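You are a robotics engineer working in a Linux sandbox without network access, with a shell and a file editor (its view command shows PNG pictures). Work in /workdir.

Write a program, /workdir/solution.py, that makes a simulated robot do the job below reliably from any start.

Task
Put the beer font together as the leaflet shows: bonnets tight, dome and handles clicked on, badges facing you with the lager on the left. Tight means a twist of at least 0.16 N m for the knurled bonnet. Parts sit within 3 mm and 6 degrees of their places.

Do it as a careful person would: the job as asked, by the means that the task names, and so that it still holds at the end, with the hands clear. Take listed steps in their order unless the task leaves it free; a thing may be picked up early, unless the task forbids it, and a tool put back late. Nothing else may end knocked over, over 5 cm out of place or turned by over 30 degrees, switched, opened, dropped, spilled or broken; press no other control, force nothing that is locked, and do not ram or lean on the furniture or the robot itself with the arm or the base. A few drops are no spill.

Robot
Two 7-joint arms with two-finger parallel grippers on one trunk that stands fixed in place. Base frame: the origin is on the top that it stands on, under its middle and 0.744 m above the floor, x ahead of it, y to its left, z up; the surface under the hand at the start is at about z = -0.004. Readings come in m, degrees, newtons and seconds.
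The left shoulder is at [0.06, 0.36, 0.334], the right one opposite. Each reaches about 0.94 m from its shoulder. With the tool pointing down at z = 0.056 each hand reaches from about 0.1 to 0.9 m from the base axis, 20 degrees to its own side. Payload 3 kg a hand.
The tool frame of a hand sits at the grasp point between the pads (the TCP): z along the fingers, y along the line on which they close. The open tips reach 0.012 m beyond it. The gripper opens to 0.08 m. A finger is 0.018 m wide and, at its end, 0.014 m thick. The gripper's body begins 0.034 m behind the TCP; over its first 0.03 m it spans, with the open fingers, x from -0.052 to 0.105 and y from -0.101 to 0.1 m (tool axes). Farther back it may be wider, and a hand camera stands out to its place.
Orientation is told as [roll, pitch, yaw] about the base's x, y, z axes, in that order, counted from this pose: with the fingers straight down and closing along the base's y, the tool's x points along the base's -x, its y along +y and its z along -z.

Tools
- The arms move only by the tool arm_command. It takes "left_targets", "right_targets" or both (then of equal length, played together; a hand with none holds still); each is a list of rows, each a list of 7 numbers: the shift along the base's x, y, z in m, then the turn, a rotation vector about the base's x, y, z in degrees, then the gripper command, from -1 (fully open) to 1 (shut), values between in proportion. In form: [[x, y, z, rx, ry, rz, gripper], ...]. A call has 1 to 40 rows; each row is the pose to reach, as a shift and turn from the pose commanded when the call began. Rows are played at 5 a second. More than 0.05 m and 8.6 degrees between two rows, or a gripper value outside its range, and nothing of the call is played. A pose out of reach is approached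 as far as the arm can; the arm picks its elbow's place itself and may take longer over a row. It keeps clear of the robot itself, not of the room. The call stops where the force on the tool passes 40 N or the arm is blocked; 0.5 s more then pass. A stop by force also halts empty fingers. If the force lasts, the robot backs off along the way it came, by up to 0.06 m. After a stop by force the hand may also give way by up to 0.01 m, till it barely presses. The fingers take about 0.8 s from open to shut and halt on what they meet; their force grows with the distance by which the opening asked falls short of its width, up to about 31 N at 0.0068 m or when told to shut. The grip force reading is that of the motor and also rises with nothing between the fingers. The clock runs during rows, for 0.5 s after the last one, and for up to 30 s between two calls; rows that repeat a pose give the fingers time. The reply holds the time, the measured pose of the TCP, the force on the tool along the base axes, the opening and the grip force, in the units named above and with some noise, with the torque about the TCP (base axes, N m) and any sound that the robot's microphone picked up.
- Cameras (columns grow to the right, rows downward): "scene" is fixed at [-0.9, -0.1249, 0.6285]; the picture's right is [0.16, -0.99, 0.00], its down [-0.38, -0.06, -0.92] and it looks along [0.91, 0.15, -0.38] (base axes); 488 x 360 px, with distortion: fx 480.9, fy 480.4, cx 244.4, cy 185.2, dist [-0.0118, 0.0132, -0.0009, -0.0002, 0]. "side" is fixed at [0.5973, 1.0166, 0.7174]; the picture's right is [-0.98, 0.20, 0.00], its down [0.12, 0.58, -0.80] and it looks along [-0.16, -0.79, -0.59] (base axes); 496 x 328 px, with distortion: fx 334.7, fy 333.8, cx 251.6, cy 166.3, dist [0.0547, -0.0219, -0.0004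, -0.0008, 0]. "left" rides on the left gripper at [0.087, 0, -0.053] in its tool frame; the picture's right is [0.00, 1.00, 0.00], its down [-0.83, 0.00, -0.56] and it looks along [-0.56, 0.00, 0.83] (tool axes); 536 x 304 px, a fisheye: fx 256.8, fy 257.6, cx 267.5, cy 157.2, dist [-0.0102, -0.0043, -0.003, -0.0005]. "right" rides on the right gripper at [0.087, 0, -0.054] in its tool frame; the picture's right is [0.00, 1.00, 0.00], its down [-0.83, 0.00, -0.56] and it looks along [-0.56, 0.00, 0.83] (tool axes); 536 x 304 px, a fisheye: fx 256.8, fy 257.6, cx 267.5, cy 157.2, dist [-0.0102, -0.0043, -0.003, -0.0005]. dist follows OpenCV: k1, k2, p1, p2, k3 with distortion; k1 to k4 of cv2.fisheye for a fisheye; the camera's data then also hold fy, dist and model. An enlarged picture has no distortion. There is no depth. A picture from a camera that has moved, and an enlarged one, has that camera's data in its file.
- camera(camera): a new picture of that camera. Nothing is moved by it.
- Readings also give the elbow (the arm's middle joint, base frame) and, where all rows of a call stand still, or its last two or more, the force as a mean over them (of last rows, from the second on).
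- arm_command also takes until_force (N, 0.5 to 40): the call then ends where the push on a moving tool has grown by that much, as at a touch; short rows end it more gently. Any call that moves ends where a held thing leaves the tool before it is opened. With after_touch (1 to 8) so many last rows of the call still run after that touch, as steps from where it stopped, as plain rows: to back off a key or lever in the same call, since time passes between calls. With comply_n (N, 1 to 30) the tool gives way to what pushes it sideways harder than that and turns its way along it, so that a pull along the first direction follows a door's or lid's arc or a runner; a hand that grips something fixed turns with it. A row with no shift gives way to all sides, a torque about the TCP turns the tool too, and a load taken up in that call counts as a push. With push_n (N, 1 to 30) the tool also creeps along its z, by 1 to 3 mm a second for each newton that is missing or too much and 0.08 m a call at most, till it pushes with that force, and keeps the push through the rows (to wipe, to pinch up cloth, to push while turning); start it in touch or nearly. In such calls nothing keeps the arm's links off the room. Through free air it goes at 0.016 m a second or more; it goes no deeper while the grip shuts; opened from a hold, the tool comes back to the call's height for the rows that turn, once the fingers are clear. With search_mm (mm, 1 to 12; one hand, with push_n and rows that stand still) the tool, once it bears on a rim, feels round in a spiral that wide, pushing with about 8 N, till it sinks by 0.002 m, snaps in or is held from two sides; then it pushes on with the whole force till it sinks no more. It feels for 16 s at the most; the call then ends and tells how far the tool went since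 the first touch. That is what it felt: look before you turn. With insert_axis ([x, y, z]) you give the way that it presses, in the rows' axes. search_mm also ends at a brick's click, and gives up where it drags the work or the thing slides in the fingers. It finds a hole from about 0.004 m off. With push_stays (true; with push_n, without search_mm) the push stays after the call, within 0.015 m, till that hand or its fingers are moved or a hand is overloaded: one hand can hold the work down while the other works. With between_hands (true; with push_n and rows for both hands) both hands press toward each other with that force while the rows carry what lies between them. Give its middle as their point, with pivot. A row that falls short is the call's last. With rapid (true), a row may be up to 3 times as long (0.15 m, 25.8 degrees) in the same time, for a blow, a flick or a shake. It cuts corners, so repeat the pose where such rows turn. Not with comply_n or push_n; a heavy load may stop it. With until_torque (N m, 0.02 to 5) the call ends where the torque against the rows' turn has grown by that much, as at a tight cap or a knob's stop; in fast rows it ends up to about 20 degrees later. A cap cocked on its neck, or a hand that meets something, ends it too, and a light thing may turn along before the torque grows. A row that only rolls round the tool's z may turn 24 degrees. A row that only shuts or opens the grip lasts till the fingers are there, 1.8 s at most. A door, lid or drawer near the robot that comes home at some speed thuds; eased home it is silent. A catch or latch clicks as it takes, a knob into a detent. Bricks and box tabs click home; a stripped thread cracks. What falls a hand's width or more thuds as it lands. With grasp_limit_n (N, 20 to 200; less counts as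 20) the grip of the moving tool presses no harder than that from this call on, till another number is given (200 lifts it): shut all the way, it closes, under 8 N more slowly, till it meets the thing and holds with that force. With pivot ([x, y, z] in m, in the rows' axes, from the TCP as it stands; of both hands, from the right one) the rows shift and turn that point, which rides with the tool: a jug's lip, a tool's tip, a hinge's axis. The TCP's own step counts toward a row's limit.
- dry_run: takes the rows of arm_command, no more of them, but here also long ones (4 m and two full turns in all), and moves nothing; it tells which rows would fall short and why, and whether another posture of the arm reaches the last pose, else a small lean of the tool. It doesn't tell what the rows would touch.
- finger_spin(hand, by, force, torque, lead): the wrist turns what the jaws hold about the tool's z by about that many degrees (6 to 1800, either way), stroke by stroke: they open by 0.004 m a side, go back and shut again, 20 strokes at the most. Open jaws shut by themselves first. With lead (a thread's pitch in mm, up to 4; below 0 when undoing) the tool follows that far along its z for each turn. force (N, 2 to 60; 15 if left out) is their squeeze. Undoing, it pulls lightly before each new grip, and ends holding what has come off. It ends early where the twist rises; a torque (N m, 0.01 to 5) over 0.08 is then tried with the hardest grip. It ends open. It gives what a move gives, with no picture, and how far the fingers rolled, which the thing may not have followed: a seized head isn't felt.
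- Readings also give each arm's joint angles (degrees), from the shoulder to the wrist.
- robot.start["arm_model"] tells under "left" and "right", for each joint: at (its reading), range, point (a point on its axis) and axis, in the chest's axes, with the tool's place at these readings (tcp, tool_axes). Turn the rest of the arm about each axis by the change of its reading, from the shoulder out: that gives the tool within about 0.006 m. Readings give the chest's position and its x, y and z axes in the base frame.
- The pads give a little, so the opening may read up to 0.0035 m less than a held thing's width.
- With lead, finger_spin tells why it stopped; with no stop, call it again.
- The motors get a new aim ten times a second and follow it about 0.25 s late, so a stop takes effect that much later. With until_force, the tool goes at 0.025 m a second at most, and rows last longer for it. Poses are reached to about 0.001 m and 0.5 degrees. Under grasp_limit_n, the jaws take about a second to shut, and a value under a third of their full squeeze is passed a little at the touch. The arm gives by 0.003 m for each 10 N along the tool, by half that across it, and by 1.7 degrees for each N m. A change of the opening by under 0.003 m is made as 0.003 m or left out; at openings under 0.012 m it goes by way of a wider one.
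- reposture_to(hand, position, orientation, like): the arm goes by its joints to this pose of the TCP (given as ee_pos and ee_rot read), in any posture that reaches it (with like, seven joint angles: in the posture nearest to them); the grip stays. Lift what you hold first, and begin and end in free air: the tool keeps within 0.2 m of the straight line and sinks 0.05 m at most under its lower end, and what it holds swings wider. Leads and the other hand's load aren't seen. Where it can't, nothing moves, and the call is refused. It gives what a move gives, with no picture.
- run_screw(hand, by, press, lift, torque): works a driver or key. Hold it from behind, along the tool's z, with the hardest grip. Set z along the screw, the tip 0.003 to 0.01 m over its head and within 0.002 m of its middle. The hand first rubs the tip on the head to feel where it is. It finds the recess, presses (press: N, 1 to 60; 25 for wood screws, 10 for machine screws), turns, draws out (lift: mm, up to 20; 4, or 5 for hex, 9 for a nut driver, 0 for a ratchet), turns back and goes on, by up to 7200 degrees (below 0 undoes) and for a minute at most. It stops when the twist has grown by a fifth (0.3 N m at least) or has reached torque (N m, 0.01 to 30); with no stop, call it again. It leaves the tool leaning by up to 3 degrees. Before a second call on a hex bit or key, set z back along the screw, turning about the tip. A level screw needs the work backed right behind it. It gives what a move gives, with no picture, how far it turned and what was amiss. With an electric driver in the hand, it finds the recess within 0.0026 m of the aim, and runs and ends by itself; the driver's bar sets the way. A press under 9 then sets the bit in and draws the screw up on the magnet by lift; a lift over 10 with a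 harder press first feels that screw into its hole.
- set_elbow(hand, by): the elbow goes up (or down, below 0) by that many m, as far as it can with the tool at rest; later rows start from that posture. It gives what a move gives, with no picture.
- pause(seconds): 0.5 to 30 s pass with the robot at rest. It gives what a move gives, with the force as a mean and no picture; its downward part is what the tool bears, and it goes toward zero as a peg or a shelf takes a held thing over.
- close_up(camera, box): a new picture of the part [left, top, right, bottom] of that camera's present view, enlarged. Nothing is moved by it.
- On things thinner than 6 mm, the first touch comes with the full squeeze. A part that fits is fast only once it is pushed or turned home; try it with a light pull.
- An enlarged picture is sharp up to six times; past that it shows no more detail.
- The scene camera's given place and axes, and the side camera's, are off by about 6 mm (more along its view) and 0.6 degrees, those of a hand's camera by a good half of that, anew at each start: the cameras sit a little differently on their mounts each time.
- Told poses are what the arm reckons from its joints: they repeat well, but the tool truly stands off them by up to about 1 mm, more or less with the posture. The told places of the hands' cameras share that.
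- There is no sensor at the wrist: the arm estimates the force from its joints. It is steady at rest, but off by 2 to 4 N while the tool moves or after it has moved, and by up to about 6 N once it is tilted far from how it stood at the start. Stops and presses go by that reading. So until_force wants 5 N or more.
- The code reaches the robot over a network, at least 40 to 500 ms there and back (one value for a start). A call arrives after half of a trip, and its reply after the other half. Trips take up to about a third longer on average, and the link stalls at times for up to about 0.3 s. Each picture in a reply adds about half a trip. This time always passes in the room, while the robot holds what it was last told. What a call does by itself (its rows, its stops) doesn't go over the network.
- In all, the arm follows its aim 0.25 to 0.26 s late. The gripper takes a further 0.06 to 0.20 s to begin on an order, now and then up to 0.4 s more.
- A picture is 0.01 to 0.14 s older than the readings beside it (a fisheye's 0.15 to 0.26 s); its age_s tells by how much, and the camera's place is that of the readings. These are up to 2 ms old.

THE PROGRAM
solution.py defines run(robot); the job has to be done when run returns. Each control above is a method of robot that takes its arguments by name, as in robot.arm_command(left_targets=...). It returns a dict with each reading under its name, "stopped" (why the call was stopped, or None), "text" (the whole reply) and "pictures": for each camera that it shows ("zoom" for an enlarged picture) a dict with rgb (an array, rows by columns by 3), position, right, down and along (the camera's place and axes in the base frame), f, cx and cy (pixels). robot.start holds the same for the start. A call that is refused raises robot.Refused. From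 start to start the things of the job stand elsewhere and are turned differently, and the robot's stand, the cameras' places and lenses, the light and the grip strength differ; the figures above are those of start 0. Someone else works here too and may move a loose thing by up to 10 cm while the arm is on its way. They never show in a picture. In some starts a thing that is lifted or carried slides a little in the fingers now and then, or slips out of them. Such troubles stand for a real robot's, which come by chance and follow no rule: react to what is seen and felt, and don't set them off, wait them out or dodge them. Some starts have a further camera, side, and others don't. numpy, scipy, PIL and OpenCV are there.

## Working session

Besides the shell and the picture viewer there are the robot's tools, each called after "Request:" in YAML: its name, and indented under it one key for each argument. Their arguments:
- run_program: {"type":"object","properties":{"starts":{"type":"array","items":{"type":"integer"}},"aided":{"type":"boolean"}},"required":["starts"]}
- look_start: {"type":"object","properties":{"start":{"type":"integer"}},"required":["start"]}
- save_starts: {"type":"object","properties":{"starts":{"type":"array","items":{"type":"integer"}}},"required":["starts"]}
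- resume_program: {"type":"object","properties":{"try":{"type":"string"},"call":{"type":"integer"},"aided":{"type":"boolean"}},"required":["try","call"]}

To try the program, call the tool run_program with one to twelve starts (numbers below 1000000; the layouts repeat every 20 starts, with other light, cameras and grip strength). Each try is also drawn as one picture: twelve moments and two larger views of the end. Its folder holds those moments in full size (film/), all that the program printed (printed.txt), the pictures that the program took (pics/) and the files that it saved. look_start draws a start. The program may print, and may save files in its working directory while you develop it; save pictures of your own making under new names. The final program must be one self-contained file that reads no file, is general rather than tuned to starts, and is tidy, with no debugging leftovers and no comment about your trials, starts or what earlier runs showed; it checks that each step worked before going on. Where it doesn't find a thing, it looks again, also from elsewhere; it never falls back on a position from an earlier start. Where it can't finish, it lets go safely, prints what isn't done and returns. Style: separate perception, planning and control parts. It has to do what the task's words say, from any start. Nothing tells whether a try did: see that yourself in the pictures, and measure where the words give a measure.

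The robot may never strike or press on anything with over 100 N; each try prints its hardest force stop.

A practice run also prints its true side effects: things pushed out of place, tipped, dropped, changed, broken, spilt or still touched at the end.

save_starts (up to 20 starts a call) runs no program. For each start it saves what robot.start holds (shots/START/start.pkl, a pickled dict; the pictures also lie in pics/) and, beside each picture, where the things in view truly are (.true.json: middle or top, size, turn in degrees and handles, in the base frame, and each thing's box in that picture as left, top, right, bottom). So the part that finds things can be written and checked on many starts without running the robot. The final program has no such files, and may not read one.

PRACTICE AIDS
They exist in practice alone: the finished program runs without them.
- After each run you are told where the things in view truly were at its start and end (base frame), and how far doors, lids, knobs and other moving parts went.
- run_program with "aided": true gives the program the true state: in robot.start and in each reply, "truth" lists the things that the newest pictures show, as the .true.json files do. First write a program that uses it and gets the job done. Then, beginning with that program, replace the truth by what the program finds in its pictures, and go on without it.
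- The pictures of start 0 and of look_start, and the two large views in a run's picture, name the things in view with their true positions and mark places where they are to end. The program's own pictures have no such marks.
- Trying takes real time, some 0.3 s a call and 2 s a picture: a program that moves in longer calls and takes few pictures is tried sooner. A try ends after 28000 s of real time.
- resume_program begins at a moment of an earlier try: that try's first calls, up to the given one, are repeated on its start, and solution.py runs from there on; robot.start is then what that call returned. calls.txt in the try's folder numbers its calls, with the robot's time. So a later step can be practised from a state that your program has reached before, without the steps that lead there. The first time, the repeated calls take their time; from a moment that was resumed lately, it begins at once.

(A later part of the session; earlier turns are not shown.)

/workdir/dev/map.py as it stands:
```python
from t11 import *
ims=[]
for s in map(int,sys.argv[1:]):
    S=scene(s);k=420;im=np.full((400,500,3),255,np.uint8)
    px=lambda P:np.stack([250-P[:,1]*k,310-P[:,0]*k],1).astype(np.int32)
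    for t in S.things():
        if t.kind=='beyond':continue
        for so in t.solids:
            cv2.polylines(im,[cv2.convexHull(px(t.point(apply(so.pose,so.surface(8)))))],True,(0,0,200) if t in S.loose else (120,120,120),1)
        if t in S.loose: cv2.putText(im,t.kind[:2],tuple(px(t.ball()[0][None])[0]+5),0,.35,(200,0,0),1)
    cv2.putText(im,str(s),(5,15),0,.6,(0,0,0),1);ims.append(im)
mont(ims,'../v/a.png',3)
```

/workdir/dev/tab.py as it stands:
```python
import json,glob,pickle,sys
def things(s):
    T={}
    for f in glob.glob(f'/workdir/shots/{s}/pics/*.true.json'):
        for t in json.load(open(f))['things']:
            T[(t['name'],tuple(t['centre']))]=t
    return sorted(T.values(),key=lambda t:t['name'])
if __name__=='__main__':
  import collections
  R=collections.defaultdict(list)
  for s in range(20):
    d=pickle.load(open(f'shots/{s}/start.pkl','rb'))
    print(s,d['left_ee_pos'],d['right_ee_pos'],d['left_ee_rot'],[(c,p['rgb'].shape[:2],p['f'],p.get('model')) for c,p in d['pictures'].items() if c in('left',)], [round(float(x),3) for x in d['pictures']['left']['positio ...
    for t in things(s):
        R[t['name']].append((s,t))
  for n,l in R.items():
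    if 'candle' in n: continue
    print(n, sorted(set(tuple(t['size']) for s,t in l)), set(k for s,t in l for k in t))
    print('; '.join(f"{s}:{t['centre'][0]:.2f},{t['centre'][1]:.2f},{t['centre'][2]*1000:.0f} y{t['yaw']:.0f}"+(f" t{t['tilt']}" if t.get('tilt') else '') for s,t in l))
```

View /workdir/start0/pics/000_side.png

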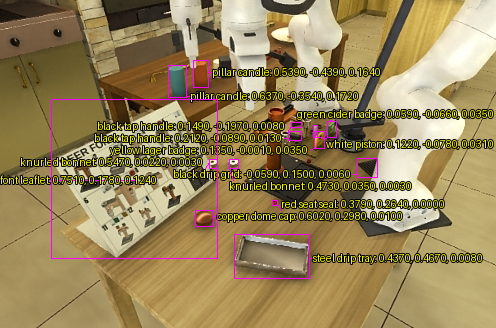

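```bash
cd /workdir/dev && python3 map.py 0 1 3 4 5 6 7 8 10 && cd .. && python3 dev/tab.py | tail -32 | cut -c1-900
```

```text
8 [0.5873, 0.182, 0.3907] [0.4763, -0.3194, 0.3429] [0.0, 0.0, 0.0] [('left', (304, 536), 256.8, 'fisheye')] [-0.086, -0.0, 0.053] [ 0.5624  0.0011 -0.8268] [0.06, 0.36, 0.0]
9 [0.5045, 0.111, 0.3515] [0.4696, -0.3603, 0.4113] [0.0, 0.0, 0.1] [('left', (304, 536), 256.8, 'fisheye')] [-0.087, -0.0, 0.053] [ 5.631e-01 -3.000e-04 -8.265e-01] [0.06, 0.36, 0.0]
10 [0.4726, 0.2855, 0.4363] [0.567, -0.2012, 0.398] [0.0, 0.0, 0.0] [('left', (304, 536), 256.8, 'fisheye')] [-0.086, 0.0, 0.053] [ 0.5618  0.0016 -0.8272] [0.06, 0.36, 0.0]
11 [0.5013, 0.3762, 0.4262] [0.5323, -0.0387, 0.4076] [0.1, -0.1, -0.1] [('left', (304, 536), 256.8, 'fisheye')] [-0.086, 0.0, 0.053] [ 5.649e-01  3.000e-04 -8.252e-01] [0.06, 0.36, 0.0]
12 [0.5772, 0.1673, 0.4374] [0.5887, -0.2493, 0.3921] [0.0, 0.0, 0.0] [('left', (304, 536), 256.8, 'fisheye')] [-0.086, -0.0, 0.053] [ 5.643e-01  4.000e-04 -8.255e-01] [0.06, 0.36, 0.0]
13 [0.4809, 0.4982, 0.3386] [0.5381, -0.0187, 0.3521] [0.0, 0.0, 0.0] [('left', (304, 536), 256.8, 'fisheye')] [-0.086, 0.0, 0.053] [ 5.639e-01  5.000e-04 -8.259e-01] [0.06, 0.36, 0.0]
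14 [0.5065, 0.3453, 0.3729] [0.5362, -0.0862, 0.3644] [0.0, 0.0, 0.0] [('left', (304, 536), 256.8, 'fisheye')] [-0.086, 0.0, 0.053] [ 5.617e-01 -8.000e-04 -8.274e-01] [0.06, 0.36, 0.0]
15 [0.6287, 0.1564, 0.4297] [0.4298, -0.2807, 0.3642] [0.0, 0.0, 0.0] [('left', (304, 536), 256.8, 'fisheye')] [-0.086, 0.0, 0.053] [ 0.5633 -0.0009 -0.8263] [0.06, 0.36, 0.0]
16 [0.4811, 0.2399, 0.3691] [0.6102, -0.1518, 0.3999] [0.0, 0.0, 0.0] [('left', (304, 536), 256.8, 'fisheye')] [-0.087, 0.0, 0.053] [ 5.612e-01  4.000e-04 -8.277e-01] [0.06, 0.36, 0.0]
17 [0.4845, 0.0245, 0.4484] [0.427, -0.4031, 0.4536] [0.0, 0.0, 0.0] [('left', (304, 536), 256.8, 'fisheye')] [-0.086, -0.0, 0.053] [ 0.5625 -0.0009 -0.8269] [0.06, 0.36, 0.0]
18 [0.5036, 0.1844, 0.3932] [0.5484, -0.263, 0.3944] [0.0, 0.0, 0.0] [('left', (304, 536), 256.8, 'fisheye')] [-0.087, 0.0, 0.053] [ 5.635e-01 -4.000e-04 -8.261e-01] [0.06, 0.36, 0.0]
19 [0.4767, 0.2346, 0.3761] [0.6589, -0.1505, 0.3602] [0.0, 0.1, 0.0] [('left', (304, 536), 256.8, 'fisheye')] [-0.086, -0.0, 0.053] [ 5.624e-01  8.000e-04 -8.269e-01] [0.06, 0.36, 0.0]
black drip grid [(0.161, 0.077, 0.019), (0.162, 0.077, 0.019), (0.165, 0.079, 0.019), (0.169, 0.081, 0.02), (0.17, 0.081, 0.02), (0.173, 0.082, 0.02), (0.173, 0.083, 0.02), (0.175, 0.083, 0.02), (0.177, 0.084, 0.021), (0.181, 0.086, 0.021), (0.182, 0.087, 0.021), (0.184, 0.088, 0.021), (0.185, 0.088, 0.022), (0.186, 0.089, 0.022)] {'foot_top_z', 'centre', 'tilt', 'yaw', 'box', 'name', 'size'}
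0:-0.06,0.15,6 y-170; 1:0.14,-0.19,6 y-77; 2:0.08,-0.17,4 y-147; 3:0.21,-0.22,4 y64; 4:0.16,-0.23,-1 y0; 5:0.23,-0.41,3 y143; 6:-0.07,0.13,7 y-151; 7:-0.13,0.11,9 y-157; 8:0.21,-0.41,7 y-164; 9:0.11,-0.20,4 y139; 10:0.22,-0.29,8 y-90; 11:0.12,0.02,4 y-89; 12:0.14,-0.18,3 y-75; 13:0.16,-0.03,0 y116; 14:0.13,0.06,8 y93; 15:0.20,-0.22,2 y83; 16:0.24,-0.21,8 y-58; 17:0.22,-0.38,8 y-106; 18:0.22,-0.28,1 y37; 19:0.16,-0.12,1 y-23
black tap handle [(0.024, 0.024, 0.067), (0.024, 0.024, 0.068), (0.025, 0.025, 0.069), (0.026, 0.026, 0.071), (0.026, 0.026, 0.072), (0.026, 0.026, 0.073), (0.027, 0.027, 0.074), (0.027, 0.027, 0.076), (0.028, 0.028, 0.076), (0.028, 0.028, 0.077), (0.028, 0.028, 0.078)] {'foot_top_z', 'centre', 'tilt', 'yaw', 'box', 'name', 'size'}
0:0.21,-0.09,13 y16 t98; 0:0.15,-0.20,8 y105 t87; 1:0.44,-0.15,8 y123 t87; 1:0.50,-0.32,8 y-77 t87; 2:0.38,-0.20,17 y97 t88; 2:0.46,-0.26,11 y-56 t98; 3:0.50,-0.03,6 y-48 t87; 3:0.47,-0.14,12 y-63 t97; 4:0.26,0.02,7 y-3 t87; 4:0.43,-0.18,1 y-20 t88; 5:0.55,-0.29,5 y-16 t87; 5:0.57,-0.37,5 y26 t87; 6:0.27,-0.11,8 y179 t87; 6:0.18,-0.20,8 y119 t87; 7:0.26,-0.18,11 y-53 t87; 7:0.16,-0.13,19 y-84 t102; 8:0.51,-0.14,8 y105 t87; 8:0.54,-0.25,8 y22 t87; 9:0.49,-0.20,6 y-81 t87; 9:0.42,-0.26,38 y-86; 10:0.38,-0.09,16 y133 t88; 10:0.46,-0.11,10 y-104 t88; 11:0.48,-0.16,5 y54 t87; 11:0.45,-0.21,5 y146 t88; 12:0.49,-0.11,5 y-165 t87; 12:0.46,-0.27,5 y-106 t87; 13:0.42,0.06,2 y99 t88; 13:0.52,-0.07,2 y-162 t87; 14:0.40,-0.10,10 y13 t87; 14:0.38,-0.17,15 y51 t78; 15:0.53,-0.13,4 y-39 t87; 15:0.55,-0.27,4 y-23 t87; 16:0.50,-0.06,10 y-76 t87; 16:0.49,-0.17,10 y30 t87; 17:0.37,-0.28,20 y-6 t87; 17:0.46,
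copper dome cap [(0.049, 0.049, 0.026), (0.05, 0.05, 0.027), (0.051, 0.051, 0.028), (0.052, 0.052, 0.028), (0.053, 0.053, 0.028), (0.054, 0.054, 0.029), (0.055, 0.055, 0.029), (0.055, 0.055, 0.03), (0.056, 0.056, 0.03)] {'foot_top_z', 'centre', 'tilt', 'yaw', 'box', 'name', 'size'}
0:0.60,0.30,10 y168; 1:0.25,0.33,10 y-54; 2:0.40,0.36,9 y-143; 3:0.30,0.29,9 y-71; 4:0.39,0.21,3 y-32; 5:0.37,0.27,7 y86; 6:0.63,0.29,11 y83; 7:0.28,0.42,13 y-23; 8:0.32,0.27,11 y99; 9:0.29,0.17,8 y-128; 10:0.24,0.38,13 y12; 11:0.37,0.54,8 y153; 12:0.14,0.05,7 y-138; 13:0.38,0.46,4 y-65; 14:0.17,0.27,12 y89; 15:0.23,0.26,6 y5; 16:0.33,0.48,12 y-115; 17:0.33,0.27,12 y-46; 18:0.30,0.36,5 y-171; 19:0.36,0.29,5 y118
font leaflet [(0.389, 0.178, 0.246), (0.392, 0.18, 0.248), (0.393, 0.18, 0.248), (0.399, 0.183, 0.252), (0.4, 0.184, 0.253), (0.402, 0.184, 0.254), (0.403, 0.185, 0.255), (0.404, 0.185, 0.255), (0.405, 0.186, 0.256), (0.413, 0.189, 0.261), (0.416, 0.191, 0.263), (0.418, 0.192, 0.264), (0.419, 0.192, 0.265), (0.421, 0.193, 0.266), (0.423, 0.194, 0.267), (0.434, 0.199, 0.274)] {'foot_top_z', 'centre', 'tilt', 'yaw', 'box', 'name', 'size'}
0:0.75,0.18,124 y-137; 1:0.59,0.24,133 y-94; 2:0.62,0.32,125 y-98; 3:0.65,0.49,126 y-94; 4:0.63,0.30,123 y-99; 5:0.58,0.24,124 y-89; 7:0.64,0.18,126 y-130; 8:0.59,0.33,125 y-84; 9:0.56,0.37,118 y-87; 10:0.61,0.31,125 y-86; 11:0.62,0.36,120 y-98; 12:0.58,0.35,115 y-89; 13:0.55,0.51,116 y-84; 14:0.59,0.41,122 y-94; 15:0.60,0.32,117 y-89; 16:0.67,0.42,131 y-95; 17:0.57,0.25,130 y-86; 18:0.63,0.32,118 y-89; 19:0.65,0.39,118 y-98
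green cider badge [(0.049, 0.007, 0.054), (0.049, 0.008, 0.054), (0.05, 0.008, 0.056), (0.051, 0.008, 0.057), (0.052, 0.008, 0.057), (0.052, 0.008, 0.058), (0.053, 0.008, 0.059), (0.054, 0.008, 0.06), (0.055, 0.008, 0.061), (0.055, 0.008, 0.062), (0.056, 0.009, 0.062), (0.056, 0.009, 0.063)] {'foot_top_z', 'centre', 'tilt', 'yaw', 'box', 'name', 'size'}
0:0.06,-0.07,35 y-139; 1:0.34,-0.35,35 y-89; 2:0.32,-0.33,35 y-97; 3:0.34,-0.18,35 y-94; 4:0.29,-0.28,27 y-96; 5:0.41,-0.44,33 y-84; 6:0.05,-0.07,38 y-142; 7:0.01,-0.14,40 y-130; 8:0.41,-0.38,34 y-84; 9:0.36,-0.34,31 y-86; 10:0.38,-0.30,39 y-87; 11:0.34,-0.22,32 y-96; 12:0.29,-0.32,35 y-94; 13:0.36,-0.14,29 y-84; 14:0.27,-0.22,36 y-95; 15:0.38,-0.34,30 y-86; 16:0.34,-0.22,35 y-95; 17:0.34,-0.44,39 y-86; 18:0.37,-0.34,29 y-89; 19:0.34,-0.25,31 y-95
knurled bonnet [(0.032, 0.032, 0.014), (0.033, 0.033, 0.014), (0.033, 0.033, 0.015), (0.034, 0.034, 0.015), (0.035, 0.035, 0.015), (0.036, 0.036, 0.016), (0.037, 0.037, 0.016)] {'foot_top_z', 'centre', 'tilt', 'yaw', 'box', 'name', 'size'}
0:0.47,0.04,3 y-125; 0:0.55,0.02,3 y-35; 1:0.40,0.14,3 y-150; 1:0.43,0.21,3 y-95; 2:0.41,0.15,2 y32; 2:0.42,0.25,2 y171; 3:0.56,0.11,2 y68; 3:0.41,0.29,2 y44; 4:0.53,0.03,-3 y91; 4:0.40,0.33,-3 y-90; 5:0.55,-0.03,1 y-158; 5:0.38,0.18,1 y132; 6:0.50,0.01,4 y-70; 6:0.49,0.24,4 y-68; 7:0.34,0.31,7 y-75; 7:0.41,0.19,7 y-84; 8:0.28,0.11,5 y166; 8:0.43,0.20,5 y-112; 9:0.52,0.08,2 y95; 9:0.40,0.18,2 y-92; 10:0.48,0.16,6 y179; 10:0.40,0.26,6 y-17; 11:0.46,0.28,1 y175; 11:0.46,0.42,1 y83; 12:0.40,0.20,0 y125; 12:0.41,0.28,0 y27; 13:0.46,0.22,-2 y35; 13:0.29,0.36,-2 y151; 14:0.50,0.15,6 y161; 14:0.37,0.33,6 y97; 15:0.58,0.07,0 y1; 15:0.32,0.27,0 y59; 16:0.47,0.28,6 y-33; 16:0.50,0.36,6 y82; 17:0.34,0.05,5 y-98; 17:0.37,0.14,5 y10; 18:0.40,0.29,-2 y24; 18:0.41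,0.20,-2 y-46; 19:0.28,0.22,-1 y-10; 19:0.45,0.27,-1 y-16
red seat seal [(0.015, 0.014, 0.008), (0.015, 0.015, 0.009), (0.016, 0.015, 0.009), (0.016, 0.016, 0.009), (0.017, 0.016, 0.009), (0.017, 0.016, 0.01)] {'foot_top_z', 'centre', 'tilt', 'yaw', 'box', 'name', 'size'}
0:0.20,0.07,0 y0; 0:0.38,0.26,0 y91; 1:0.32,-0.16,0 y-138; 1:0.35,0.14,0 y55; 2:0.25,-0.14,-2 y-51; 2:0.15,-0.05,-2 y80; 3:0.51,0.38,-1 y-108; 3:0.17,0.44,-1 y-108; 4:0.14,0.01,-6 y86; 4:0.34,0.30,-6 y44; 5:0.39,0.09,-2 y-41; 5:0.19,-0.06,-2 y-9; 6:0.20,0.31,1 y-131; 6:0.61,0.20,1 y152; 7:0.14,0.26,3 y-25; 7:0.09,0.24,3 y-125; 8:0.24,-0.09,2 y-150; 8:0.12,-0.07,2 y-79; 9:0.15,-0.04,-1 y24; 9:0.18,0.02,-1 y49; 10:0.32,0.15,3 y-73; 10:0.23,0.02,3 y-92; 11:0.24,0.22,-2 y-157; 11:0.55,0.02,-2 y151; 12:0.35,0.23,-3 y35; 12:0.32,0.19,-3 y62; 13:0.15,0.16,-5 y39; 13:0.22,0.34,-5 y-134; 14:0.37,0.24,3 y19; 14:0.45,0.41,3 y131; 15:0.14,-0.11,-3 y-164; 15:0.11,0.16,-3 y-171; 16:0.36,0.33,3 y42; 16:0.34,0.38,3 y92; 17:0.43,0.12,2 y134; 17:0.11,-0.09,2 y-172; 18:0.39,0.13,-5 y13; 18:0.41,0.36,-5 y127; 19:0.49,-0.10,-5 y-14; 19:0.52,0.02,-5 y36
steel drip tray [(0.168, 0.084, 0.022), (0.169, 0.084, 0.022), (0.169, 0.085, 0.023), (0.173, 0.086, 0.023), (0.177, 0.088, 0.024), (0.178, 0.089, 0.024), (0.181, 0.09, 0.024), (0.181, 0.091, 0.024), (0.183, 0.092, 0.024), (0.185, 0.093, 0.025), (0.189, 0.095, 0.025), (0.19, 0.095, 0.025), (0.191, 0.095, 0.025), (0.192, 0.096, 0.026), (0.194, 0.097, 0.026), (0.195, 0.097, 0.026)] {'foot_top_z', 'centre', 'tilt', 'yaw', 'box', 'name', 'size'}
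0:0.44,0.47,8 y157; 1:0.17,0.13,8 y39; 2:0.25,0.19,6 y29; 3:0.41,0.44,7 y-85; 4:0.14,0.19,1 y92; 5:0.24,0.15,5 y-85; 6:0.41,0.39,9 y101; 7:0.48,0.40,11 y-180; 8:0.14,0.12,9 y-13; 9:0.09,0.19,6 y-3; 10:0.10,0.17,10 y-13; 11:0.32,0.38,6 y15; 12:0.21,0.34,5 y111; 13:0.22,0.55,2 y53; 14:0.25,0.36,10 y5; 15:0.16,0.02,4 y-116; 16:0.12,0.13,10 y31; 17:0.17,0.17,10 y-55; 18:0.11,0.16,3 y-42; 19:0.30,0.41,3 y179
white piston [(0.015, 0.015, 0.047), (0.016, 0.016, 0.048), (0.016, 0.016, 0.049), (0.016, 0.016, 0.05), (0.016, 0.016, 0.051), (0.017, 0.017, 0.052), (0.017, 0.017, 0.053), (0.017, 0.017, 0.054), (0.018, 0.018, 0.054)] {'foot_top_z', 'centre', 'tilt', 'yaw', 'box', 'name', 'size'}
0:0.34,-0.08,21 y-158; 0:0.12,-0.08,31 y108; 1:0.24,-0.33,21 y-67; 1:0.38,-0.29,31 y22; 2:0.49,-0.42,20 y-18; 2:0.38,-0.46,20 y-117; 3:0.54,-0.13,20 y-25; 3:0.47,-0.28,20 y170; 4:0.51,-0.03,14 y-157; 4:0.45,-0.03,14 y-147; 5:0.33,-0.28,1 y100 t93; 5:0.28,-0.28,1 y-26 t94; 6:0.17,0.12,29 y-141; 6:0.16,0.06,23 y151; 7:0.28,-0.21,25 y-170; 7:0.14,-0.21,6 y-127 t94; 8:0.53,-0.20,21 y54; 8:0.58,-0.35,21 y52; 9:0.52,-0.12,18 y33; 9:0.33,-0.53,18 y-123; 10:0.58,-0.15,24 y44; 10:0.34,-0.04,12 y-5 t93; 11:0.24,-0.04,18 y-176; 11:0.23,-0.22,18 y27; 12:0.24,-0.32,19 y-102; 12:0.58,-0.13,19 y27; 13:0.26,-0.11,15 y108; 13:0.52,-0.16,15 y-158; 14:0.45,-0.20,22 y-136; 14:0.10,-0.17,22 y-93; 15:0.37,-0.15,16 y80; 15:0.59,-0.22,16 y-1; 16:0.24,-0.04,22 y48; 16:0.47,-0.30,22 y-94; 17:0.46,-0.25,24 y-109; 17:0.35,-0.53,24 y153; 18:0.41,-0.23,26 y-7; 18:0.34,-0.12,22 y71; 19:0.43,-0.31,27 y143; 19:0.52,-0.0
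yellow lager badge [(0.049, 0.007, 0.054), (0.049, 0.008, 0.054), (0.05, 0.008, 0.056), (0.051, 0.008, 0.057), (0.052, 0.008, 0.057), (0.052, 0.008, 0.058), (0.053, 0.008, 0.059), (0.054, 0.008, 0.06), (0.055, 0.008, 0.061), (0.055, 0.008, 0.062), (0.056, 0.009, 0.062), (0.056, 0.009, 0.063)] {'foot_top_z', 'centre', 'tilt', 'yaw', 'box', 'name', 'size'}
0:0.14,-0.00,35 y-139; 1:0.34,-0.25,35 y-89; 2:0.33,-0.23,35 y-97; 3:0.35,-0.08,35 y-94; 4:0.30,-0.19,27 y-96; 5:0.39,-0.34,33 y-84; 6:0.13,-0.01,38 y-142; 7:0.08,-0.06,40 y-130; 8:0.40,-0.29,34 y-84; 9:0.36,-0.25,31 y-86; 10:0.37,-0.20,39 y-87; 11:0.34,-0.12,32 y-96; 12:0.30,-0.21,35 y-94; 13:0.35,-0.05,29 y-84; 14:0.27,-0.13,36 y-95; 15:0.38,-0.25,30 y-86; 16:0.35,-0.13,35 y-95; 17:0.33,-0.33,39 y-86; 18:0.37,-0.24,29 y-89; 19:0.35,-0.15,31 y-95
```

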